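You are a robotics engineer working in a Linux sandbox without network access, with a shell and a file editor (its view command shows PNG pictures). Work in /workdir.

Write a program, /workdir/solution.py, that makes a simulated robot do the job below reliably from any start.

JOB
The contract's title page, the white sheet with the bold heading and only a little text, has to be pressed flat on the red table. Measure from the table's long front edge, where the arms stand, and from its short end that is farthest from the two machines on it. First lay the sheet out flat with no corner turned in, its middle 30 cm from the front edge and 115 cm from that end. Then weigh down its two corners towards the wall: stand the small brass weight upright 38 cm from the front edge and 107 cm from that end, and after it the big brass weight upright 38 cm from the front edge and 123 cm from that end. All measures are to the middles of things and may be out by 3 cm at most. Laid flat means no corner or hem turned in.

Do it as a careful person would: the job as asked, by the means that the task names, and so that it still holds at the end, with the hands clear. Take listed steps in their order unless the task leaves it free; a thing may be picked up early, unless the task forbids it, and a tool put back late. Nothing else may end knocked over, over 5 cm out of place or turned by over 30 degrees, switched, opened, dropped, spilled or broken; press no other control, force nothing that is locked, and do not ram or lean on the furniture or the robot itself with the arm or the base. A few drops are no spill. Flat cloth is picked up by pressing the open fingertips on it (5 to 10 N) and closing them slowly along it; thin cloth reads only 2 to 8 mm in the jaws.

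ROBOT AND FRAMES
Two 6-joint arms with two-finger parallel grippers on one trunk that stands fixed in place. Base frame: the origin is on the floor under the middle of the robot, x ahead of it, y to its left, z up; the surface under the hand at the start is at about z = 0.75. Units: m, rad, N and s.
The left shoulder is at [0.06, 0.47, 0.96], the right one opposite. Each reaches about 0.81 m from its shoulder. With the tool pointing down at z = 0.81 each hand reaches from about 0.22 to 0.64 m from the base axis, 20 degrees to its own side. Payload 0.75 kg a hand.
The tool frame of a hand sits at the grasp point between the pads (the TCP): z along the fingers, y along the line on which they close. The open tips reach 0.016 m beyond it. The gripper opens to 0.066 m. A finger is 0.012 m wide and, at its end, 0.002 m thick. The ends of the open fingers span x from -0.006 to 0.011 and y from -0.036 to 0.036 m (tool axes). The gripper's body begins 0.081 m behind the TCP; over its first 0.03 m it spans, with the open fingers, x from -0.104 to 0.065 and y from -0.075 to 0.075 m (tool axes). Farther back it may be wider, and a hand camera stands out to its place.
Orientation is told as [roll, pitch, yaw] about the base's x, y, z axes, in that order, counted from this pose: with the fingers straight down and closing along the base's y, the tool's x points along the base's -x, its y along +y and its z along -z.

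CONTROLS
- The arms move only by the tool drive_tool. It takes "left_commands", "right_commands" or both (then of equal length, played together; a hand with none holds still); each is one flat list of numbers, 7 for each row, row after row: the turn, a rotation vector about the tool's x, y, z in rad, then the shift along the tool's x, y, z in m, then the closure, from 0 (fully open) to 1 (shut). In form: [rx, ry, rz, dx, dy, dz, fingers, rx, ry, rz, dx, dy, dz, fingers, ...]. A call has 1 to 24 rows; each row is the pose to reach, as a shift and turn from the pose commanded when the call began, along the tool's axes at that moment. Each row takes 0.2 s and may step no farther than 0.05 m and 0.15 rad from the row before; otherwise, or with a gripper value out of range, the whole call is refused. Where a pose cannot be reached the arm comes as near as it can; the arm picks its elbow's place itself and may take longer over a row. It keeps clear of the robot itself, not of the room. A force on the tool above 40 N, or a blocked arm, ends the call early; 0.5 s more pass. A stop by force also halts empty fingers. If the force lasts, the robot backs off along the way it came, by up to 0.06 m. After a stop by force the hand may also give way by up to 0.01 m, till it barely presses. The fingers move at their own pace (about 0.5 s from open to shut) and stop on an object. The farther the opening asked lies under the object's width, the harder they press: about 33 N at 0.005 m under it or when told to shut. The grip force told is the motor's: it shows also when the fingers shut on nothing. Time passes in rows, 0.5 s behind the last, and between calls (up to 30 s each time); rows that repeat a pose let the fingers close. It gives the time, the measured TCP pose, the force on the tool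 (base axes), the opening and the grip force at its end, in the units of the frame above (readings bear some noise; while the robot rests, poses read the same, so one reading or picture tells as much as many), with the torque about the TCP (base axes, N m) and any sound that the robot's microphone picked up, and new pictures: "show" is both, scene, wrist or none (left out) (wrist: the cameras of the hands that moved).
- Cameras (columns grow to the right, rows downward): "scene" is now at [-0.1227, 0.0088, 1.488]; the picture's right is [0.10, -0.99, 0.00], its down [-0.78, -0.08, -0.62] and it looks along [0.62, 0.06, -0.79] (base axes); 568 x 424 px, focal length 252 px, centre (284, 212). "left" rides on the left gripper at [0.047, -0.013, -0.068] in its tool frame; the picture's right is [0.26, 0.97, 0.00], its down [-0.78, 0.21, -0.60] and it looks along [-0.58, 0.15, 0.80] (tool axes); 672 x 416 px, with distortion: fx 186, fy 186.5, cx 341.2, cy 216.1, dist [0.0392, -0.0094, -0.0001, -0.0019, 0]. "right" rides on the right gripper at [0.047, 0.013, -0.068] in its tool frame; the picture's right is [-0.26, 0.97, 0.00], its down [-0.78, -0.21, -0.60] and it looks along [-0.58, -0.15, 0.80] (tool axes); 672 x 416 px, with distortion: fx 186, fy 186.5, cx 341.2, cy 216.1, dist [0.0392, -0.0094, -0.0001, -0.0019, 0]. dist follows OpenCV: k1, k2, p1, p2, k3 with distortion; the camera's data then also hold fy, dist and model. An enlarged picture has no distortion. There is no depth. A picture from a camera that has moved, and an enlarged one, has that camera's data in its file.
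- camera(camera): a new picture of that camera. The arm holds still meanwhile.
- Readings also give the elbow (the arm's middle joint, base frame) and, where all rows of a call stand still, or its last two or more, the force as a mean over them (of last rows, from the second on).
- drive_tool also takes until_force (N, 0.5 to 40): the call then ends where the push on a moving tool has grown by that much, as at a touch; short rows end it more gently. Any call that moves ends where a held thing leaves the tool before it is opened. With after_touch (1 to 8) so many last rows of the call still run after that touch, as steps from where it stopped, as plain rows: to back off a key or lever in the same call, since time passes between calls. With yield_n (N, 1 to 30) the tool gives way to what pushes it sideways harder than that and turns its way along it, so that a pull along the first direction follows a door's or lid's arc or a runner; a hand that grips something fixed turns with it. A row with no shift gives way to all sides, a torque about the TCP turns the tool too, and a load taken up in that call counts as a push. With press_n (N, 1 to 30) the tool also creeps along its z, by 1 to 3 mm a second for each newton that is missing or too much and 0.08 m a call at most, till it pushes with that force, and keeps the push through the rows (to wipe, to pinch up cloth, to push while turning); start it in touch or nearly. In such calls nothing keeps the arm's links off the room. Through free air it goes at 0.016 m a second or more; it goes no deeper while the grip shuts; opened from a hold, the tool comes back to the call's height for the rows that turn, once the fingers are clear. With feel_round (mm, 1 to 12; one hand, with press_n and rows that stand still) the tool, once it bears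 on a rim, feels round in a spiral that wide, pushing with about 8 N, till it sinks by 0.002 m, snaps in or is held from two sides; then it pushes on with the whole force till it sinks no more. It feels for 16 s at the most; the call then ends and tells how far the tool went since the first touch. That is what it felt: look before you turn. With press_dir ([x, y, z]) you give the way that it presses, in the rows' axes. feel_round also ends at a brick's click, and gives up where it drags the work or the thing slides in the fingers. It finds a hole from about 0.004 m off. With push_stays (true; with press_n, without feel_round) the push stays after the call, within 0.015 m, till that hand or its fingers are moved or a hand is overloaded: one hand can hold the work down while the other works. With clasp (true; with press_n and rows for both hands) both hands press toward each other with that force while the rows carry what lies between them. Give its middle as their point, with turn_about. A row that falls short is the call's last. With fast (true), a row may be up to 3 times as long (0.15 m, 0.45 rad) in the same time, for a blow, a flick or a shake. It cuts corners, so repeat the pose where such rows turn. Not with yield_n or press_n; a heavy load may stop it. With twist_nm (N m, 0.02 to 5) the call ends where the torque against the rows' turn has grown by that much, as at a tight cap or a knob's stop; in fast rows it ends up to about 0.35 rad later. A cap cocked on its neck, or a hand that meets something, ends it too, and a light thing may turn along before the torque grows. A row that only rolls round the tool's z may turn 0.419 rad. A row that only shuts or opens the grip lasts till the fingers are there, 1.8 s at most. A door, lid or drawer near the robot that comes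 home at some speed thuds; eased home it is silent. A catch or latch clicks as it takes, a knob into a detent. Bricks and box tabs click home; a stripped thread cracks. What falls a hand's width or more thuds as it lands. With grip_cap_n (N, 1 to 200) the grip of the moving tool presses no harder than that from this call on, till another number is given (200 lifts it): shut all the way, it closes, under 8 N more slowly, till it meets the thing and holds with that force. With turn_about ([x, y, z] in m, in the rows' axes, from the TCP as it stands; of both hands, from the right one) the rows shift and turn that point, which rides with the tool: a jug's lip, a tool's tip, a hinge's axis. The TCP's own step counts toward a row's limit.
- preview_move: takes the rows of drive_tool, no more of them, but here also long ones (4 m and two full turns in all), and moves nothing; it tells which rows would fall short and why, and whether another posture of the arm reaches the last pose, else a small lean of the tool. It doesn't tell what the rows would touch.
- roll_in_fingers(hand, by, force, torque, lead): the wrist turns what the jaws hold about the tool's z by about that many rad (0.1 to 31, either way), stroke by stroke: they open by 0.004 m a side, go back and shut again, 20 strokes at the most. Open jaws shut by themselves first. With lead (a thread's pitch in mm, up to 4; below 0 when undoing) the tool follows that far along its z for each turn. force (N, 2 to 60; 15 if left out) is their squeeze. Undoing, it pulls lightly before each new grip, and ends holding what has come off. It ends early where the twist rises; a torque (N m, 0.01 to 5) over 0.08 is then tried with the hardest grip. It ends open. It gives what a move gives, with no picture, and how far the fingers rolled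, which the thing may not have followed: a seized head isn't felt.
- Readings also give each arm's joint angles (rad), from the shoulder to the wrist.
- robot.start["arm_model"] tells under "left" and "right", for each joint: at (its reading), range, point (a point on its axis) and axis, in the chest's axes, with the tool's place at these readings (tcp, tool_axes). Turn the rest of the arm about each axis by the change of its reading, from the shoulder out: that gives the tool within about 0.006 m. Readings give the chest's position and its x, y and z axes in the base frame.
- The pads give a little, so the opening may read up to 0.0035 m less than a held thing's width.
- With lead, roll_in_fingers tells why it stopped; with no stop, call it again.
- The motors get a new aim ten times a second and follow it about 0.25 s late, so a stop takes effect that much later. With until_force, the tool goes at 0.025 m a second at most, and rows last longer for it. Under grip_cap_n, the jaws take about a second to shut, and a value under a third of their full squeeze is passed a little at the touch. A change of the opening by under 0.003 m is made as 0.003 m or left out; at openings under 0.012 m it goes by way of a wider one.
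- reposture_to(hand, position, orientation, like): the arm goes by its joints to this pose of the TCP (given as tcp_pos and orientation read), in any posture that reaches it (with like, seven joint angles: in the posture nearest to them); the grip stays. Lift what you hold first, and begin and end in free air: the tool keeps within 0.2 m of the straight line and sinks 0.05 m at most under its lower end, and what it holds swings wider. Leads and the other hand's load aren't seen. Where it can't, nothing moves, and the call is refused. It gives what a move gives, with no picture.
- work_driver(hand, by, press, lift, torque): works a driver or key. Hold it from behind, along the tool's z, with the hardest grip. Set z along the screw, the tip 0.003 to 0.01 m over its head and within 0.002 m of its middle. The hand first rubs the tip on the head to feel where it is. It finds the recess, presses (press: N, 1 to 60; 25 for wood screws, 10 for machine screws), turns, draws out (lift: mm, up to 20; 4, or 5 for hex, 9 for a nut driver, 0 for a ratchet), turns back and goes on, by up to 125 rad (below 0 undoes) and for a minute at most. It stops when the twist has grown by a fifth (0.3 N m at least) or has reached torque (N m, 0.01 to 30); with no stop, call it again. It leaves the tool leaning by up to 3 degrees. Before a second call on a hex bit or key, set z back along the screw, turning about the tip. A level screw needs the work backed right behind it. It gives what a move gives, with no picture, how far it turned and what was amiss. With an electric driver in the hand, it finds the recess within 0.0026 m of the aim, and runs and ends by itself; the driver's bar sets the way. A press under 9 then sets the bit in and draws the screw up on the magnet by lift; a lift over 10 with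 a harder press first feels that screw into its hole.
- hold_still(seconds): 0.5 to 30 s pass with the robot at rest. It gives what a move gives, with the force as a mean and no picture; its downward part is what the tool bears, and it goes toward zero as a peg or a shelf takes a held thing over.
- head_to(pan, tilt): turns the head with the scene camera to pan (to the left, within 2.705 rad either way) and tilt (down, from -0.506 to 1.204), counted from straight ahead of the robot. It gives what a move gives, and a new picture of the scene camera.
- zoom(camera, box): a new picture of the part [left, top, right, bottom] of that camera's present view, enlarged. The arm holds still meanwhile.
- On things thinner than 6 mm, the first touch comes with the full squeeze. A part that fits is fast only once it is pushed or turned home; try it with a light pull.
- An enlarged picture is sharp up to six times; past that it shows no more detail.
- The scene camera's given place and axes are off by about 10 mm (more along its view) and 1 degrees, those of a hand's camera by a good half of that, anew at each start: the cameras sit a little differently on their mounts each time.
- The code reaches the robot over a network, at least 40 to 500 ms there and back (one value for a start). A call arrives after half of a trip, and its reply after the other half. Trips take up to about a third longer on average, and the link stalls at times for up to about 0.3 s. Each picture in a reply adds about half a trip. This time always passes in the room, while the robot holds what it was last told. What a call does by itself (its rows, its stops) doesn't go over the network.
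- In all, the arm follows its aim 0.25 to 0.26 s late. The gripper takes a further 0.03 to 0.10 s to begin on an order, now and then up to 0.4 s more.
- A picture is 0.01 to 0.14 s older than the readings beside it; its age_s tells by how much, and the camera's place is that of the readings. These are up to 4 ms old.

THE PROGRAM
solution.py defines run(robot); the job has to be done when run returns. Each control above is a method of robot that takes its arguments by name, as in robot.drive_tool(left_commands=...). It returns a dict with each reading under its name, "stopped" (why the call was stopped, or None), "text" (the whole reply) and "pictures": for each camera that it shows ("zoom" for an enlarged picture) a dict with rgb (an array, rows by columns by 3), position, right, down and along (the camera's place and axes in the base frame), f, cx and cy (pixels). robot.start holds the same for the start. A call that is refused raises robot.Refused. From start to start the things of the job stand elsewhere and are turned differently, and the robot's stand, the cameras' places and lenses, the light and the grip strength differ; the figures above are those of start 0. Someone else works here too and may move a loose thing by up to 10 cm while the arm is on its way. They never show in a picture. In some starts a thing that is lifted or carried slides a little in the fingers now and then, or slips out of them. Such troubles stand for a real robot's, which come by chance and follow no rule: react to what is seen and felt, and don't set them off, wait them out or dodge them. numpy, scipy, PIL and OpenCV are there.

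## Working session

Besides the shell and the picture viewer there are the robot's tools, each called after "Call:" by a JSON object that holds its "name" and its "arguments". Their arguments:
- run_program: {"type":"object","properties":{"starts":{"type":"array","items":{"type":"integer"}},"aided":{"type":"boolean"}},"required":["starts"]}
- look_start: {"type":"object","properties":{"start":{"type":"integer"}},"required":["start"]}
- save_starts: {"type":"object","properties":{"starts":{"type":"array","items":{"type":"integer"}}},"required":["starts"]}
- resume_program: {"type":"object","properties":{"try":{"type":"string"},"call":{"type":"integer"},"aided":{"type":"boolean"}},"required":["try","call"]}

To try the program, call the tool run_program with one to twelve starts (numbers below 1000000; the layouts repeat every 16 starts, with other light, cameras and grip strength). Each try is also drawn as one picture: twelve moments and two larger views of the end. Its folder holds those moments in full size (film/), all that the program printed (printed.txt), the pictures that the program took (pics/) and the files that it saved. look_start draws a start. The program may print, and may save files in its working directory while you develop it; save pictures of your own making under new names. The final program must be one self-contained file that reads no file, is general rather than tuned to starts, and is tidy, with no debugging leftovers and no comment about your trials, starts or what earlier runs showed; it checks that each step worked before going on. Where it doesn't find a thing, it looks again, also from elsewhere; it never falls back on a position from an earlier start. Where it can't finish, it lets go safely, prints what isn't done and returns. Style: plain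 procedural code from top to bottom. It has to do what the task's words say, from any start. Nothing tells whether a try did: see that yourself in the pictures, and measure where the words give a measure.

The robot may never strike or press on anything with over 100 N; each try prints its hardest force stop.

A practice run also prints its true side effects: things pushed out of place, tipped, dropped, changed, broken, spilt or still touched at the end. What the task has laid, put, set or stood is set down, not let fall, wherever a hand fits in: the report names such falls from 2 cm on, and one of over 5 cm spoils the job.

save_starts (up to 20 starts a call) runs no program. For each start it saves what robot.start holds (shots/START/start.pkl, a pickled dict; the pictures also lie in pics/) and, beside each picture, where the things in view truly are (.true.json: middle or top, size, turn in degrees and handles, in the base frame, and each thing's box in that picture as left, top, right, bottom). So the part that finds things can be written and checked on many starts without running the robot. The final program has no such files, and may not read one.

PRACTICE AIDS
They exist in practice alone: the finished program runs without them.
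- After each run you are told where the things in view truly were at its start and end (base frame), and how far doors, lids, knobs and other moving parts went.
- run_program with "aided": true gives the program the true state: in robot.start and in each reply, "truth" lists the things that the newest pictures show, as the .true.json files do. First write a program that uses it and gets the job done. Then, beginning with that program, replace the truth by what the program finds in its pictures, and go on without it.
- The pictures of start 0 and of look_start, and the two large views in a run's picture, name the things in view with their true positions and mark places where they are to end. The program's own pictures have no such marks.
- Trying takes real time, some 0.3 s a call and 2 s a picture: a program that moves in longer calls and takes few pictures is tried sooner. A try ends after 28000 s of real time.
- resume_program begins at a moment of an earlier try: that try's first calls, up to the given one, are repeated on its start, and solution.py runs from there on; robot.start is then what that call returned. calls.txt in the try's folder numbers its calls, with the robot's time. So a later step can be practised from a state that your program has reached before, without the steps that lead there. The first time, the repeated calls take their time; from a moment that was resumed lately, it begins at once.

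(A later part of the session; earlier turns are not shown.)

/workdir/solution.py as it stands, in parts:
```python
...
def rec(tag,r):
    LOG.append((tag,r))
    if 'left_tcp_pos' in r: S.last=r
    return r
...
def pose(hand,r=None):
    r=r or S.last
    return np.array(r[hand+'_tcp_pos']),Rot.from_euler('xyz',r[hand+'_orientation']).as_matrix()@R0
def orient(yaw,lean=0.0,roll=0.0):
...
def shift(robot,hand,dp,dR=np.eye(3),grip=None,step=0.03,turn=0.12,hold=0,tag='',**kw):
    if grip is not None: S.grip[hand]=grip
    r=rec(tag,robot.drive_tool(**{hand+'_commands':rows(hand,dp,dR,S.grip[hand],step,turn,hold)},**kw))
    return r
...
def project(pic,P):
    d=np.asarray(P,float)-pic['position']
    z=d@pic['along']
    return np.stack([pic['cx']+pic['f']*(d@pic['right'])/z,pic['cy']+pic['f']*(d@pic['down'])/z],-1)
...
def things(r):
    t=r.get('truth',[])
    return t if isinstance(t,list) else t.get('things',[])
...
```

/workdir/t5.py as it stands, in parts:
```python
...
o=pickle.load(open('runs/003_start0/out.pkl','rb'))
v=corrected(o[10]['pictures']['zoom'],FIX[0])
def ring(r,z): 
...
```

View /workdir/pics/a.png

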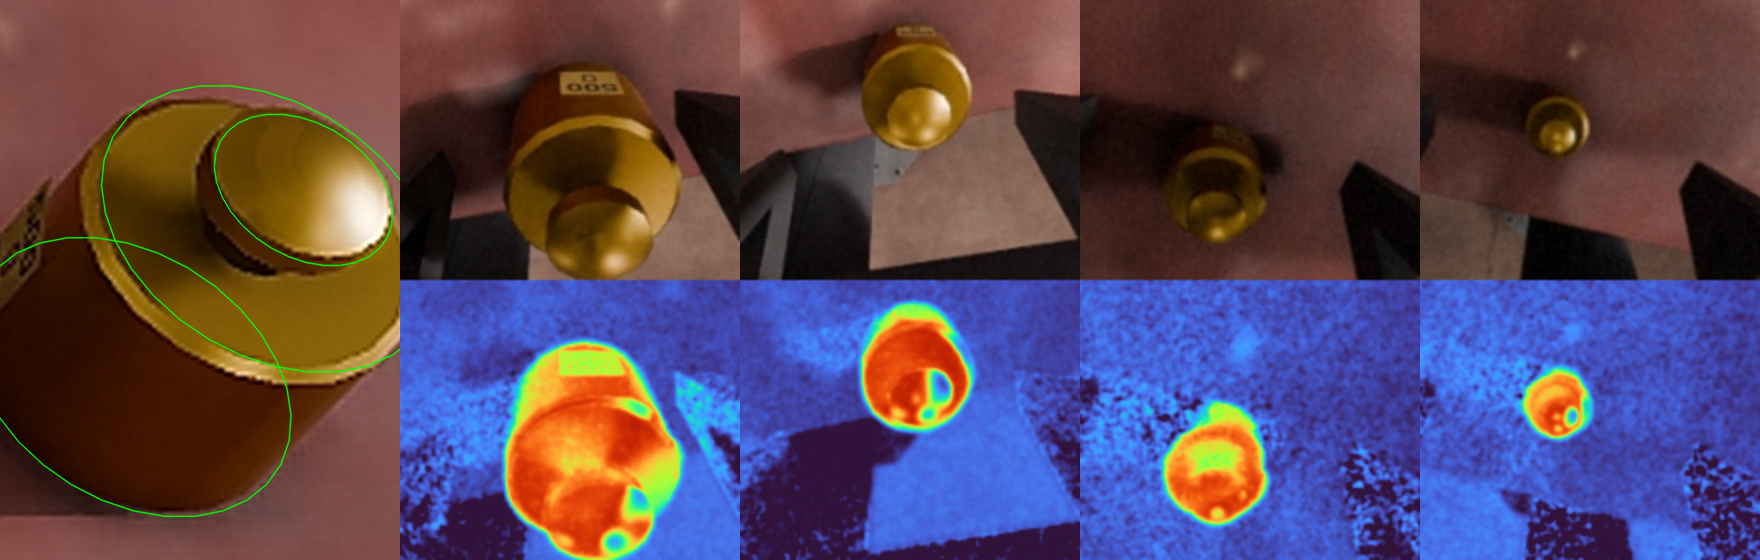

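```bash
cd /workdir
cat > main.py <<'E'
"""Slide the contract's title page to its place on the red table and weigh down its two far corners.

Places on the table are (x, y) in the base frame; the sheet and the table also have an angle, (x, y, angle).
"""
import cv2
import numpy as np
from scipy.optimize import least_squares
from scipy.spatial.transform import Rotation

# The job: distances from the table's front edge and from its left end, the one far from the machines.
SHEET_GOAL = (0.30, 1.15)
WEIGHT_GOALS = {"small": (0.38, 1.07), "big": (0.38, 1.23)}
ALLOWED_ERROR = 0.03

# The things.
TABLE_Z = 0.75
EDGE_ROUNDING = 0.005
SHEET_HALF = np.array([0.297, 0.210]) / 2
SHEET_SIDES = np.array([[1.0, 0.0], [0.0, 1.0], [-1.0, 0.0], [0.0, -1.0]])
SHEET_GYRATION = 0.1
DIAMETERS = {"small": 0.024, "big": 0.040}
GRIP_Z = {"small": TABLE_Z + 0.021, "big": TABLE_Z + 0.025}

# The robot.
SIDE = {"left": 1, "right": -1}
SHOULDERS = {"left": np.array([0.06, 0.47, 0.96]), "right": np.array([0.06, -0.47, 0.96])}
PARKED = {"left": np.array([0.54, 0.54, 0.96]), "right": np.array([0.36, -0.50, 1.02])}
WRIST_TO_TCP = 0.2
WRIST_REACH = 0.57
TIP_LENGTH = 0.016
TRAVEL_Z = 0.93
CARRY_HEIGHT = 0.03
NEAR_DECK_X = 0.32
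OPEN, SHUT = 0.0, 1.0
UP = np.array([0.0, 0.0, 1.0])
WORK_GAZE = (0.1, 0.9)
OTHER_GAZES = [(0.6, 0.9), (-0.5, 0.9), (0.1, 0.6)]


# ---------------------------------------------------------------- geometry

def turn2(angle):
    return np.array([[np.cos(angle), -np.sin(angle)], [np.sin(angle), np.cos(angle)]])


def at_height(xy, z=TABLE_Z):
    xy = np.asarray(xy, float)
    return np.concatenate([xy, np.full(xy.shape[:-1] + (1,), z)], -1)


def grid(xs, ys):
    return np.stack(np.meshgrid(xs, ys, indexing="ij"), -1)


def distance(a, b):
    return np.linalg.norm(np.asarray(a)[..., :2] - np.asarray(b)[..., :2], axis=-1)


def from_frame(frame, local):
    return frame[:2] + np.asarray(local) @ turn2(frame[2]).T


def into_frame(frame, points):
    return (np.asarray(points) - frame[:2]) @ turn2(frame[2])


def on_table(table, from_front, from_end):
    return from_frame(table, [from_front, -from_end])


def sheet_corners(sheet):
    return from_frame(sheet, SHEET_HALF * [[1, 1], [-1, 1], [-1, -1], [1, -1]])


def sheet_turn(sheet, target):
    """The shortest turn that lines the sheet up with the target, either end first."""
    return (target[2] - sheet[2] + np.pi / 2) % np.pi - np.pi / 2


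# ---------------------------------------------------------------- pictures

def corrected(picture, fix):
    """The picture with its camera turned by fix[:3] and shifted by fix[3:], both in the camera's axes."""
    axes = np.array([picture["right"], picture["down"], picture["along"]], float)
    return dict(picture, position=picture["position"] + fix[3:] @ axes,
                axes=Rotation.from_rotvec(fix[:3]).as_matrix().T @ axes)


def project(view, points):
    local = (np.asarray(points, float) - view["position"]) @ view["axes"].T
    return local[..., :2] / np.maximum(local[..., 2:], 1e-3) * view["f"] + [view["cx"], view["cy"]]


def on_plane(view, pixels, z=TABLE_Z):
    rays = at_height((np.asarray(pixels, float) - [view["cx"], view["cy"]]) / view["f"], 1.0) @ view["axes"]
    return (view["position"] + rays * (z - view["position"][2]) / np.minimum(rays[..., 2:], -1e-3))[..., :2]


def colours(view, places):
    """The colours that the view shows at a 2-d array of places on the table; black outside the picture."""
    pixels = np.float32(project(view, at_height(places)) - 0.5)
    return cv2.remap(np.float32(view["rgb"]), pixels[..., 0], pixels[..., 1], cv2.INTER_LINEAR)


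def is_red(rgb):
    return (rgb[..., 0] > 1.22 * rgb[..., 1]) & (rgb[..., 0] > 35)


def gaze(rig, pan, tilt):
    """Turn the head there, unless it already is, and give the head camera's wide view."""
    if rig["gaze"] != (pan, tilt):
        rig["wide"] = rig["robot"].head_to(pan=pan, tilt=tilt)["pictures"]["scene"]
        rig["gaze"] = (pan, tilt)
    return corrected(rig["wide"], rig["fix"]["scene"])


def zoom_on(rig, places):
    """A new enlarged picture of the head camera around these places on the table; None if they are out of view."""
    view = corrected(rig["wide"], rig["fix"]["scene"])
    pixels = project(view, at_height(places))
    low = np.maximum(pixels.min(0) - 10, 0)
    high = np.minimum(pixels.max(0) + 10, view["rgb"].shape[1::-1])
    if (high - low).min() < 20:
        return None
    return rig["robot"].zoom(camera="scene", box=[int(edge) for edge in (*low, *high)])["pictures"]["zoom"]


def head_view(rig, places):
    picture = zoom_on(rig, places)
    return picture and corrected(picture, rig["fix"]["scene"])


def hand_picture(rig, hand):
    """The middle of a hand camera's view, with the fingertips in it; enlarged, so free of distortion."""
    return rig["robot"].zoom(camera=hand, box=[173, 84, 509, 292])["pictures"]["zoom"]


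# ---------------------------------------------------------------- seeing the sheet

def page_candidates(view):
    """Poses of the page-sized white patches on the table, best first."""
    cell = 0.005
    places = grid(np.arange(-0.05, 1.0, cell), np.arange(-0.8, 1.1, cell))
    top = colours(view, places)
    red = is_red(top)
    if not red.any():
        return []
    white = np.float32(~red & (top[..., 1] > 1.7 * np.median(top[..., 1][red])))
    offsets = grid(np.arange(-42, 43) * cell, np.arange(-42, 43) * cell)
    best, best_angle = np.full(red.shape, -np.inf), np.zeros(red.shape)
    for angle in np.radians(np.arange(-90, 90, 3)):
        outside = (np.abs(offsets @ turn2(angle)) - SHEET_HALF).max(-1)
        inner, rim = np.float32(outside < -0.002), np.float32((outside > 0.004) & (outside < 0.02))
        score = cv2.filter2D(white - red, -1, inner / inner.sum()) - 0.5 * cv2.filter2D(white, -1, rim / rim.sum())
        best_angle[score > best] = angle
        best = np.maximum(best, score)
    pages = []
    while len(pages) < 4 and best.max() > 0.55:
        peak = np.unravel_index(best.argmax(), best.shape)
        pages.append(np.append(places[peak], best_angle[peak]))
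        best[distance(places, pages[-1]) < 0.12] = -np.inf
    return pages


def is_title_page(view, sheet):
    """Whether the page is mostly blank but has some bold print."""
    local = grid(np.arange(-0.135, 0.135, 0.001), np.arange(-0.092, 0.092, 0.001))
    grey = colours(view, from_frame(sheet, local))[..., 1]
    paper = cv2.morphologyEx(cv2.GaussianBlur(grey, (0, 0), 1), cv2.MORPH_CLOSE, np.ones((13, 13)))
    ink = cv2.GaussianBlur(1 - grey / np.maximum(paper, 1), (0, 0), 4)
    ink = ink[paper > 0.6 * np.percentile(paper, 80)]
    ink -= np.percentile(ink, 10)
    print("   ink", np.mean(ink > 0.03).round(2), np.percentile(ink, 99).round(3))  # DEBUG
    return np.mean(ink > 0.03) < 0.4 and np.percentile(ink, 99) > 0.05


def sheet_edges(view, sheet, reach):
    """Pixels where white paper meets the red table, within reach of the sheet's sides, and the side of each."""
    steps = np.linspace(-reach, reach, 81)[:, None]
    pixels, sides = [], []
    for side, normal in enumerate(SHEET_SIDES):
        feet = (normal + np.linspace(-0.92, 0.92, 30)[:, None] * normal[::-1]) * SHEET_HALF
        lines = from_frame(sheet, feet[:, None] + steps * normal)
        for line, rgb in zip(lines, colours(view, lines)):
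            inner, outer = np.median(rgb[:10], 0), np.median(rgb[-10:], 0)
            above = rgb[:, 1] - (inner[1] + outer[1]) / 2
            falls = np.flatnonzero((above[:-1] > 0) & (above[1:] <= 0))
            if len(falls) == 1 and is_red(outer) and not is_red(inner) and inner[1] > 1.3 * outer[1]:
                k = falls[0]
                crossing = line[k] + (line[k + 1] - line[k]) * above[k] / (above[k] - above[k + 1])
                pixels.append(project(view, at_height(crossing)))
                sides.append(side)
    return np.reshape(pixels, (-1, 2)), np.array(sides, int)


def edge_misses(view, sheet, pixels, sides):
    normals = SHEET_SIDES[sides]
    return (into_frame(sheet, on_plane(view, pixels)) * normals).sum(1) - np.abs(normals) @ SHEET_HALF


def fit_sheet(view, sheet):
    """The sheet's pose refined on its edges; None if too little of an A4 outline shows there."""
    for reach in (0.04, 0.015, 0.008):
        pixels, sides = sheet_edges(view, sheet, reach)
        if np.bincount(sides % 2, minlength=2).min() < 8:
            return None
        sheet = least_squares(lambda pose: edge_misses(view, pose, pixels, sides), sheet,
                              loss="soft_l1", f_scale=0.002).x
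    return sheet


def look_at_sheet(rig, sheet):
    """The pose of the title page if it lies about there, else None."""
    view = head_view(rig, sheet_corners(sheet))
    sheet = view and fit_sheet(view, sheet)
    return sheet if sheet is not None and is_title_page(view, sheet) else None


def find_sheet(rig):
    for pan, tilt in [WORK_GAZE] + OTHER_GAZES:
        gaze(rig, pan, tilt)
        overview = head_view(rig, grid([0.15, 0.85], [-0.5, 0.9]).reshape(-1, 2))
        for page in page_candidates(overview):
            sheet = look_at_sheet(rig, page)
            if sheet is not None:
                return sheet
    raise RuntimeError("the title page is not to be seen")


def calibrate_head(rig, sheet):
    """Find the head camera's mount error: the one that makes views from far-apart head poses agree on the sheet."""
    bearing = np.arctan2(sheet[1], sheet[0] + 0.15)
    sightings = []
    for pan, tilt in [(-0.45, 0.9), (-1.0, 1.15), (0.0, 0.65), (0.65, 0.7), (1.0, 1.15)]:
        gaze(rig, float(bearing + pan), tilt)
        picture = zoom_on(rig, sheet_corners(sheet))
        view = picture and corrected(picture, rig["fix"]["scene"])
        seen = view and fit_sheet(view, sheet)
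        if seen is not None:
            sightings.append((picture, *sheet_edges(view, seen, 0.008)))
    if len(sightings) < 3:
        return False

    def misses(unknown):
        return np.concatenate([edge_misses(corrected(picture, unknown[:6]), unknown[6:], pixels, sides)
                               for picture, pixels, sides in sightings])

    best = least_squares(lambda unknown: np.append(misses(unknown) / 0.0005, unknown[:6] / 0.02),
                         np.append(np.zeros(6), sheet), loss="soft_l1", x_scale=0.01).x
    print("   calibration", len(sightings), best.round(4), np.percentile(np.abs(misses(best)), 85).round(5))  # DEBUG
    if np.percentile(np.abs(misses(best)), 85) > 0.001:
        return False
    rig["fix"]["scene"] = best[:6]
    return True


# ---------------------------------------------------------------- seeing the table

def band(image, first, last):
    """For each row of the image, the mean of the rows that lie first to last rows beyond it."""
    return np.mean([np.roll(image, -k, 0) for k in range(first, last + 1)], 0)


def find_front_edge(views):
    """A frame on the front edge: the straight line on which the lit top meets the darker red face below it."""
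    places = grid(np.arange(0.0, 0.5, 0.001), np.arange(-1.4, 1.2, 0.005))
    points = []
    for view in views:
        top = colours(view, places) + 1
        inner, outer, deep = band(top, 1, 4), band(top, -4, -1), band(top, 10, 25)
        drop = np.log(inner[..., 1] / outer[..., 1])
        on_top = (deep[..., 0] > 1.08 * deep[..., 1]) & (np.abs(np.log(inner[..., 1] / deep[..., 1])) < 0.25)
        steepest = (drop >= np.roll(drop, 1, 0)) & (drop >= np.roll(drop, -1, 0))
        points.append(places[on_top & is_red(outer) & steepest & (drop > 0.15)])
    x, y = np.concatenate(points).T
    best, on_line = 0, None
    for slope in np.arange(-0.25, 0.25, 0.002):
        bins = np.round((x - slope * y + 0.5) / 0.001).astype(int)
        left, right = (np.convolve(np.bincount(bins[half], minlength=1500), np.ones(5), "same")
                       for half in (y > 0, y <= 0))
        support = np.sqrt(left * right)
        if support.max() > best:
            best, on_line = support.max(), np.abs(bins - support.argmax()) <= 2
    print("   front support", round(best, 1))  # DEBUG
    if best < 15:
        return None
    slope, offset = np.polyfit(y[on_line], x[on_line], 1)
    return np.array([offset - EDGE_ROUNDING, 0.0, -np.arctan(slope)])


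def find_left_corner(view, front):
    """The front edge's frame moved along to where the red top gives way to the darker room."""
    along = np.arange(0.85, 1.75, 0.002)
    top = cv2.blur(colours(view, from_frame(front, grid(along, np.arange(0.01, 0.65, 0.002))[..., ::-1])), (3, 1))
    inner, outer = band(top, -6, -2), band(top, 2, 6)
    redness = top[..., 0] - top[..., 1]
    table_top = is_red(top) & (redness > 15)
    if not table_top.any():
        return None
    step = (band(redness, -3, -1) - band(redness, 1, 3)) / np.median(redness[table_top])
    ends = ((step > 0.35) & (inner[..., 0] > 1.4 * inner[..., 1])
            & (outer[..., 1] < 0.85 * inner[..., 1]) & (outer[..., 0] > 5))
    support = (ends * step).sum(1)[6:-6]
    along = along[6:-6]
    end = along[support.argmax()]
    print("   end support", support.max().round(1), support[np.abs(along - end) > 0.03].max().round(1))  # DEBUG
    if support.max() < max(8, 1.5 * support[np.abs(along - end) > 0.03].max()):
        return None
    return np.append(from_frame(front, [0.0, end + EDGE_ROUNDING]), front[2])


def measure_table(rig):
    """The table's frame: its origin at the front left corner, x towards the wall."""
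    for pan, tilt in [(1.25, 0.6), (1.6, 0.75), (0.9, 0.45)]:
        gaze(rig, -0.7 * pan, 0.75)
        right = head_view(rig, [[0.1, -0.55], [0.35, -0.55], [0.1, -1.4], [0.35, -1.4]])
        gaze(rig, pan, tilt)
        left = head_view(rig, [[0.1, 0.55], [0.35, 0.55], [0.1, 1.2], [0.35, 1.2]])
        end = head_view(rig, [[0.12, 1.05], [0.75, 1.05], [0.12, 1.6], [0.75, 1.6]])
        front = find_front_edge([left, right])
        table = None if front is None else find_left_corner(end, front)
        if table is not None:
            return table
    raise RuntimeError("the table's front edge and left end could not be measured")


# ---------------------------------------------------------------- seeing the weights

def silhouette(view, name, place):
    """The pixels that an upright weight covers: a round body and a knob, in proportion to the diameter."""
    angles = np.linspace(0, 2 * np.pi, 20, endpoint=False)
    circle = np.stack([np.cos(angles), np.sin(angles)], 1)
    mask = np.zeros(view["rgb"].shape[:2], np.uint8)
    for rings in ([(0.5, 0.0), (0.5, 0.97)], [(0.15, 0.97), (0.27, 1.17), (0.27, 1.3), (0.1, 1.42)]):
        points = np.concatenate([at_height(radius * circle, height) for radius, height in rings])
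        pixels = project(view, points * DIAMETERS[name] + at_height(place)) - 0.5
        cv2.fillConvexPoly(mask, cv2.convexHull(np.int32(np.clip(pixels, -9999, 9999) * 16)), 1, shift=4)
    return mask > 0


def brass_patches(view):
    """The brass-coloured patches of a view, largest first, and the pixels that are surely no weight."""
    red, green, blue = cv2.split(cv2.GaussianBlur(np.float32(view["rgb"]), (0, 0), 1))
    brass = ((green - blue) > 0.38 * (green + 10)) & (red > green)
    may_hide = (red < 30) | ((red < 1.15 * green) & (green < 90))
    count, labels, stats, _ = cv2.connectedComponentsWithStats(np.uint8(brass))
    sizes = stats[:, cv2.CC_STAT_AREA]
    largest = sorted(range(1, count), key=lambda label: -sizes[label])[:12]
    return [labels == label for label in largest if sizes[label] >= 12], ~brass & ~may_hide


def patch_place(view, patch, name):
    return on_plane(view, np.argwhere(patch).mean(0)[::-1] + 0.5, TABLE_Z + 0.75 * DIAMETERS[name])


def fit_weight(view, name, near, within):
    """Where the view shows this weight standing upright near a place; None if it doesn't."""
    patches, background = brass_patches(view)
    best_match, best_place = 0.62, None
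    for patch in patches:
        place = patch_place(view, patch, name)
        if distance(place, near) > within or not 0.25 < patch.sum() / (silhouette(view, name, place).sum() + 1) < 1.6:
            continue

        def match(place):
            mask = silhouette(view, name, place)
            return np.count_nonzero(mask & patch) / (np.count_nonzero(patch) + np.count_nonzero(mask & background))

        for step in (0.004, 0.002, 0.001, 0.0005):
            place = max(place + grid([0, -step, step], [0, -step, step]).reshape(-1, 2), key=match)
        print("   fit", name, place.round(4), round(match(place), 2))  # DEBUG
        if match(place) > best_match:
            best_match, best_place = match(place), place
    return best_place


def look_at_weight(rig, name, place):
    view = head_view(rig, place + [[-0.06, -0.07], [0.1, 0.07]])
    return view and fit_weight(view, name, place, 0.06)


def find_weight(rig, name, expected=None):
    for pan, tilt in [WORK_GAZE] + OTHER_GAZES:
        gaze(rig, pan, tilt)
        place = None if expected is None else look_at_weight(rig, name, expected)
        if place is not None:
            return place
        overview = head_view(rig, grid([0.18, 0.75], [-0.6, 0.5]).reshape(-1, 2))
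        for patch in brass_patches(overview)[0]:
            guess = patch_place(overview, patch, name)
            size = patch.sum() / (silhouette(overview, name, guess).sum() + 1)
            if 0.15 < guess[0] < 0.8 and abs(guess[1]) < 0.7 and 0.2 < size < 1.6:
                place = look_at_weight(rig, name, guess)
                if place is not None:
                    return place
    raise RuntimeError(f"the {name} weight is not to be seen standing on the table")


# ---------------------------------------------------------------- moving the arms

def tcp(rig, hand):
    return np.array(rig["reply"][hand + "_tcp_pos"])


def read_orientation(reply, hand):
    return Rotation.from_euler("xyz", reply[hand + "_orientation"]) * Rotation.from_euler("y", np.pi)


def orientation(heading, lean):
    """The fingers pointing down and, by lean, forward along the heading; the hand's camera on their far side."""
    return Rotation.from_euler("ZYX", [heading, -lean, np.pi])


def bearing(hand, place):
    return np.arctan2(*(place[:2] - SHOULDERS[hand][:2])[::-1])


def heading_at(hand, place):
    """Nearly along the arm but clear of the wrist's end stop; close to the robot's deck, square to that."""
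    heading = bearing(hand, place) + 0.3 * SIDE[hand]
    return 0.0 if place[0] < NEAR_DECK_X and heading * SIDE[hand] < 0 else heading


def lean_to_reach(hand, place, heading):
    """The least lean of the fingers that keeps the wrist within the arm's reach; infinite if none does."""
    for lean in np.arange(0.0, 0.8, 0.02):
        wrist = place[:2] - WRIST_TO_TCP * np.sin(lean) * turn2(heading)[:, 0]
        if distance(wrist, SHOULDERS[hand]) <= WRIST_REACH:
            return lean
    return np.inf


def drive(rig, hand, shift, aim=None, step=0.03, hold=0, **options):
    """Shift the commanded pose (base axes) and turn it to aim. Tells whether the move ran to its end."""
    turn = np.zeros(3) if aim is None else (rig["aim"][hand].inv() * aim).as_rotvec()
    count = int(np.ceil(max(np.linalg.norm(shift) / step, np.linalg.norm(turn) / 0.12, 1)))
    for done in range(0, count, 24 - hold):
        parts = np.arange(1, min(24 - hold, count - done) + 1) / count
        whole = np.append(turn, rig["aim"][hand].inv().apply(shift))
        rows = [[*(whole * part), rig["grip"][hand]] for part in [*parts, *[parts[-1]] * hold]]
        rig["reply"] = reply = rig["robot"].drive_tool(**{hand + "_commands": np.ravel(rows).tolist()}, **options)
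        rig["aim"][hand] = rig["aim"][hand] * Rotation.from_rotvec(turn * parts[-1])
        print("     ", hand, reply["time_s"], np.round(shift, 3), reply[hand + "_tcp_pos"], reply[hand + "_orientation"], reply[hand + "_force"], reply[hand + "_width"], options.get("press_n", ""))  # DEBUG
        if reply["stopped"] or "out of reach" in reply["text"]:
            print("   !!", reply["stopped"], [l for l in reply["text"].split("\n") if "reach" in l])  # DEBUG
            rig["aim"][hand] = read_orientation(reply, hand)
            return False
    return True


def move_to(rig, hand, position, aim=None, step=0.03, within=np.inf):
    """Drive the TCP to a position, and again while the soft joints leave it farther off than within."""
    for _ in range(4):
        if not drive(rig, hand, position - tcp(rig, hand), aim, step):
            return False
        if np.linalg.norm(position - tcp(rig, hand)) < within:
            break
    return True


def set_grip(rig, hand, closure):
    rig["grip"][hand] = closure
    drive(rig, hand, np.zeros(3), hold=3)
    return rig["reply"][hand + "_width"]


def press_down(rig, hand, force, shift=np.zeros(3), aim=None, hold=0):
    down = rig["aim"][hand].inv().apply(-UP).tolist()
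    return drive(rig, hand, shift, aim, step=0.006, hold=hold, press_n=force, press_dir=down)


def lift_off(rig, hand, height):
    """Raise the hand by the shoulder joint alone, so that the joints' friction can't drag it along the table."""
    arm = tcp(rig, hand) - SHOULDERS[hand]
    wrist = arm - WRIST_TO_TCP * rig["aim"][hand].apply(UP)
    axis = np.cross(wrist, UP)
    swing = Rotation.from_rotvec(axis / np.linalg.norm(axis) * height / np.linalg.norm(arm[:2]))
    return drive(rig, hand, swing.apply(arm) - arm, swing * rig["aim"][hand], step=0.006)


def travel_to(rig, hand, position, aim):
    """Go up out of the things on the table, across, and down to a position."""
    here = tcp(rig, hand)
    if here[2] < TRAVEL_Z - 0.03:
        back = -rig["aim"][hand].apply(UP)
        drive(rig, hand, back * (TRAVEL_Z - here[2]) / back[2], step=0.02)
    if position[2] < TRAVEL_Z:
        back = -aim.apply(UP)
        if not move_to(rig, hand, position + back * (TRAVEL_Z - position[2]) / back[2], aim, step=0.04):
            return False
    return move_to(rig, hand, position, aim, step=0.02 if position[2] < TRAVEL_Z else 0.04)


def park(rig, hand):
    if np.linalg.norm(tcp(rig, hand) - PARKED[hand]) > 0.04:
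        travel_to(rig, hand, PARKED[hand], orientation(bearing(hand, PARKED[hand]) + 0.4 * SIDE[hand], 0.0))


def turn_hand_round(rig, hand, position):
    """From the start pose to one with the camera on the far side, turning the way that the wrist allows."""
    halfway = (tcp(rig, hand) + position) / 2
    move_to(rig, hand, halfway, orientation(SIDE[hand] * np.pi / 2, 0.0))
    move_to(rig, hand, position, orientation(bearing(hand, position) + 0.4 * SIDE[hand], 0.0))


# ---------------------------------------------------------------- the sheet

def slide_path(sheet, target, count):
    """The sheet's poses on the circular arc that takes it to the target."""
    turn, chord = sheet_turn(sheet, target), target[:2] - sheet[:2]
    return [np.append(sheet[:2] + turn2(turn * (part - 1) / 2) @ chord * part
                      * np.sinc(turn * part / 2 / np.pi) / np.sinc(turn / 2 / np.pi), sheet[2] + turn * part)
            for part in np.linspace(0, 1, count + 1)]


def towing_offset(sheet, target):
    """How far left of the sheet's middle a fingertip has to tow it for the table's friction to turn it as wanted."""
    return -SHEET_GYRATION ** 2 * sheet_turn(sheet, target) / max(distance(sheet, target), 1e-4)


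def slide_sheet(rig, sheet, target):
    """One stroke: press the shut fingertips on the sheet and tow it to the target."""
    path = slide_path(sheet, target, int(np.ceil(distance(sheet, target) / 0.05)))
    start_direction = np.arctan2(*(target[:2] - sheet[:2])[::-1]) - sheet_turn(sheet, target) / 2
    spot = turn2(start_direction - sheet[2]) @ [0.035, np.clip(towing_offset(sheet, target), -0.07, 0.07)]
    tips = [from_frame(pose, spot) for pose in path]
    turns = [pose[2] - sheet[2] for pose in path]
    heading = max(bearing("left", tip) + 0.3 - turn for tip, turn in zip(tips, turns))
    lean = max(lean_to_reach("left", tip, heading + turn) for tip, turn in zip(tips, turns))
    if lean == np.inf:
        raise RuntimeError("the sheet is out of reach")
    aims = [orientation(heading + turn, lean) for turn in turns]
    tcps = [at_height(tip) - TIP_LENGTH * aim.apply(UP) for tip, aim in zip(tips, aims)]

    rig["grip"]["left"] = 0.95
    if not travel_to(rig, "left", tcps[0] + 0.05 * UP, aims[0]):
        return
    move_to(rig, "left", tcps[0] + 0.015 * UP, step=0.01, within=0.003)
    gaze(rig, *WORK_GAZE)
    seen = fit_sheet(head_view(rig, sheet_corners(sheet)), sheet)
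    print("   sheet under hand", seen)  # DEBUG
    if seen is None or distance(seen, sheet) > 0.01:
        return
    press_down(rig, "left", 7, hold=14)
    landed = tcp(rig, "left") - tcps[0]
    for position, aim in [*zip(tcps[1:], aims[1:]), (tcps[-1], aims[-1])]:
        shift = (position + landed - tcp(rig, "left")) * [1, 1, 0]
        if np.linalg.norm(shift) > 0.002 and not press_down(rig, "left", 7, shift, aim):
            break
    lift_off(rig, "left", 0.06)


def sheet_error(sheet, goal):
    """How far the sheet's worst corner is from where it should be."""
    lined_up = np.append(goal[:2], sheet[2] + sheet_turn(sheet, goal))
    return distance(sheet_corners(sheet), sheet_corners(lined_up)).max()


def lay_sheet(rig, goal):
    """Slide the sheet to a stop short of the goal, clear of the weights, and from there onto the goal."""
    stopover = np.append(from_frame(goal, [0.01, 0.05]), goal[2])
    for strokes in range(9):
        sheet = find_sheet(rig)
        print("sheet", sheet.round(4), "goal", goal.round(4), "error", sheet_error(sheet, goal).round(4))  # DEBUG
        if sheet_error(sheet, goal) < 0.008 + 0.001 * strokes:
            return sheet
        direct = distance(sheet, goal) < 0.1 and abs(towing_offset(sheet, goal)) < 0.07
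        slide_sheet(rig, sheet, goal if direct else stopover)
        park(rig, "left")
    raise RuntimeError("the sheet could not be slid to its place")


# ---------------------------------------------------------------- the weights

def see_from_hand(rig, hand, name, place):
    return fit_weight(corrected(hand_picture(rig, hand), rig["fix"][hand]), name, place, 0.03)


def grasp(rig, hand, name, place, lean):
    """Steer the open fingers round the weight by the hand's camera and shut them. Tells whether they hold it."""
    rig["grip"][hand] = OPEN
    if not travel_to(rig, hand, at_height(place, GRIP_Z[name] + 0.07), orientation(heading_at(hand, place), lean)):
        return False
    for height in (0.055, 0.025, 0.0):
        if not move_to(rig, hand, at_height(place, GRIP_Z[name] + height), step=0.01, within=0.004):
            return False
        seen = see_from_hand(rig, hand, name, place)
        print("   hand sees", height, None if seen is None else (seen - place).round(4))  # DEBUG
        if seen is None:
            return False
    width = set_grip(rig, hand, SHUT)
    return abs(width - DIAMETERS[name]) < 0.005


def holds(rig, hand, name):
    return abs(rig["reply"][hand + "_width"] - DIAMETERS[name]) < 0.005


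def carry(rig, hand, name, stops, lean):
    """Take the held weight low over the table through the stops, as long as it stays in the fingers."""
    height = GRIP_Z[name] + CARRY_HEIGHT
    if not lift_off(rig, hand, CARRY_HEIGHT + 0.02):
        return False
    for stop in stops:
        start = tcp(rig, hand)[:2]
        for place in np.linspace(start, stop, int(np.ceil(distance(start, stop) / 0.08)) + 1)[1:]:
            aim = orientation(heading_at(hand, place), lean)
            if not (holds(rig, hand, name) and move_to(rig, hand, at_height(place, height), aim, step=0.015)):
                return False
    return move_to(rig, hand, at_height(stops[-1], GRIP_Z[name] + 0.012), step=0.005, within=0.003)


def put_down(rig, hand):
    """Stand what the fingers still hold on the table, let go and take the hand away."""
    if rig["grip"][hand] == SHUT:
        if rig["reply"][hand + "_width"] > 0.004:
            press_down(rig, hand, 5, hold=18)
        set_grip(rig, hand, OPEN)
        lift_off(rig, hand, 0.05)
    park(rig, hand)


def move_weight(rig, hand, name, stops, place):
    lean = max(lean_to_reach(hand, spot, heading_at(hand, spot)) for spot in [place, *stops])
    print("move", name, hand, place.round(4), np.round(stops, 4).tolist(), "lean", lean)  # DEBUG
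    arrived = grasp(rig, hand, name, place, lean) and carry(rig, hand, name, stops, lean)
    put_down(rig, hand)
    return arrived


def can_move(hand, place, target):
    """Whether one grasp reaches both places; near the robot's deck the hand has no room to lean much."""
    lean = max(lean_to_reach(hand, spot, heading_at(hand, spot)) for spot in (place, target))
    return lean <= (0.2 if min(place[0], target[0]) < NEAR_DECK_X else 0.8)


def stand_weight(rig, table, name):
    """Bring a weight to its goal, by way of a spot beside the sheet where one grasp can't reach both ends."""
    goal = on_table(table, *WEIGHT_GOALS[name])
    relay = on_table(table, 0.15, SHEET_GOAL[1] + SHEET_HALF[1] + 0.08)
    relay[0] = np.clip(relay[0], NEAR_DECK_X + 0.02, NEAR_DECK_X + 0.04)
    expected, bias = None, np.zeros(2)
    for tries in range(8):
        place = find_weight(rig, name, expected)
        print(name, "at", place.round(4), "error", (place - goal).round(4))  # DEBUG
        if distance(place, goal) < 0.012 + 0.001 * tries:
            return
        if expected is goal and distance(place, goal) < 0.04:
            bias += place - goal
        if can_move("left", place, goal):
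            run_up = [] if distance(place, goal) < 0.13 else [goal - turn2(table[2]) @ [0.12, 0.0]]
            expected = goal if move_weight(rig, "left", name, run_up + [goal - bias], place) else None
        else:
            hand = next((hand for hand in SIDE if can_move(hand, place, relay)), None)
            if hand is None:
                raise RuntimeError(f"the {name} weight is out of reach")
            expected = relay if move_weight(rig, hand, name, [relay], place) else None
    raise RuntimeError(f"the {name} weight could not be stood at its place")


# ---------------------------------------------------------------- the job

def survey(rig):
    turn_hand_round(rig, "left", PARKED["left"])
    turn_hand_round(rig, "right", np.array([0.42, -0.17, 1.0]))
    for hand in SIDE:
        hand_picture(rig, hand)
    if not any(calibrate_head(rig, find_sheet(rig)) for _ in range(3)):
        raise RuntimeError("the head camera could not be calibrated on the sheet")
    table = measure_table(rig)
    print("table", table.round(4))  # DEBUG
    park(rig, "right")
    return table


def run(robot):
    rig = {"robot": robot, "reply": robot.start, "gaze": None, "wide": None,
           "aim": {hand: read_orientation(robot.start, hand) for hand in SIDE},
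           "grip": {hand: OPEN for hand in SIDE},
           "fix": {camera: np.zeros(6) for camera in ("scene", "left", "right")}}
    try:
        table = survey(rig)
        lay_sheet(rig, np.append(on_table(table, *SHEET_GOAL), table[2]))
        for name in WEIGHT_GOALS:
            stand_weight(rig, table, name)
    except RuntimeError as trouble:
        print("Not done:", trouble)
E
cat > mk.sh <<'E'
#!/bin/bash
# dev build: debug prints go to log.txt in the run folder
python3 - <<'P'
import re
s=open('/workdir/main.py').read()
s=re.sub(r'^(\s*)print\((.*)\)  # DEBUG$',r'\1print(\2, file=open("log.txt","a"))',s,flags=re.M)
open('/workdir/solution.py','w').write(s)
P
E
chmod +x mk.sh; ./mk.sh; python3 -c "
import solution as s, numpy as np
print(s.orientation(0,0.3).as_matrix().round(2)); print(s.read_orientation({'left_orientation':[0,0.3,np.pi]},'left').as_matrix().round(2))
print(np.round(s.slide_path(np.array([0.36,0.34,0.49]),np.array([0.49,0.17,0]),4),3))"
```

```text
[[ 0.96 -0.    0.3 ]
 [ 0.   -1.   -0.  ]
 [ 0.3   0.   -0.96]]
[[ 0.96 -0.    0.3 ]
 [-0.   -1.   -0.  ]
 [ 0.3  -0.   -0.96]]
[[0.36  0.34  0.49 ]
 [0.4   0.304 0.368]
 [0.435 0.263 0.245]
 [0.466 0.218 0.122]
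 [0.49  0.17  0.   ]]
```

Call:
{"name": "run_program", "arguments": {"starts": [0]}}

```text
start 0: the program ran to its end; ended at 447 s after 258 calls; force stops 7, the hardest at 47 N; side effects: none; picture: runs/012_start0/film.png
truly, at the start (base frame, m): title contract sheet middle [0.36, 0.34, 0.75], its own corners [[0.54, 0.317, 0.75], [0.442, 0.502, 0.75], [0.18, 0.363, 0.75], [0.278, 0.178, 0.75]], 100% lying open; hundred gram weight middle [0.271, 0.056, 0.767], turned -36.0 degrees; half kilo weight middle [0.274, -0.375, 0.779], turned 162.0 degrees; plain toilet roll middle [0.55, -0.04, 0.799], turned -150.0 degrees; plain toilet roll middle [0.54, -0.16, 0.799], turned 0.0 degrees; plain toilet roll middle [0.67, -0.045, 0.799], turned -80.0 degrees; plain toilet roll middle [0.66, -0.17, 0.799], turned 70.0 degrees; tissue strip middle [0.72, 0.465, 0.75], its own corners [[0.572, 0.411, 0.75], [0.872, 0.421, 0.75], [0.868, 0.519, 0.75], [0.568, 0.509, 0.75]], 100% lying open
truly, at the end (base frame, m): title contract sheet middle [0.491, 0.159, 0.75], its own corners [[0.639, 0.054, 0.75], [0.64, 0.264, 0.75], [0.343, 0.264, 0.75], [0.342, 0.054, 0.75]], 100% lying open; hundred gram weight middle [0.577, 0.24, 0.767], turned -39.0 degrees; half kilo weight middle [0.341, -0.013, 0.779], turned -164.0 degrees; roll wrapper crank middle [0.596, -0.575, 0.923], turned to 0.0 degrees (shut 0.0, open 360.0); middle contract sheet middle [0.456, 0.687, 0.751], its own corners [[0.42, 0.509, 0.751], [0.612, 0.594, 0.751], [0.492, 0.865, 0.75], [0.3, 0.78, 0.75]], 100% lying open; last contract sheet middle [0.462, 0.69, 0.75], its own corners [[0.455, 0.508, 0.75], [0.631, 0.623, 0.75], [0.469, 0.872, 0.75], [0.293, 0.757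, 0.75]], 100% lying open; tissue strip middle [0.72, 0.465, 0.75], its own corners [[0.572, 0.411, 0.75], [0.872, 0.421, 0.75], [0.868, 0.519, 0.75], [0.568, 0.509, 0.75]], 100% lying open; wrapped toilet roll middle [0.8, 0.34, 0.799], turned -40.0 degrees; roll wrapper turntable middle [0.64, -0.39, 0.807], turned to 0.0 degrees (shut 0.0, open 360.0); banded twin pack middle [0.58, -0.725, 0.799], turned 0.0 degrees; rucksack middle [0.685, 0.956, 0.967], turned 4.0 degrees; wrapped toilet roll middle [0.8, 0.22, 0.799], turned -65.0 degrees; plain toilet roll middle [0.54, -0.16, 0.799], turned 0.0 degrees
truly, parts that move: roll wrapper turntable turns from 0 (shut) to 360 (open) degrees: 0 at the start, 0 to 0 on the way, 0 at the end; roll wrapper crank turns from 0 (shut) to 360 (open) degrees: 0 at the start, 0 to 0 on the way, 0 at the end
Not done: the big weight could not be stood at its place
```

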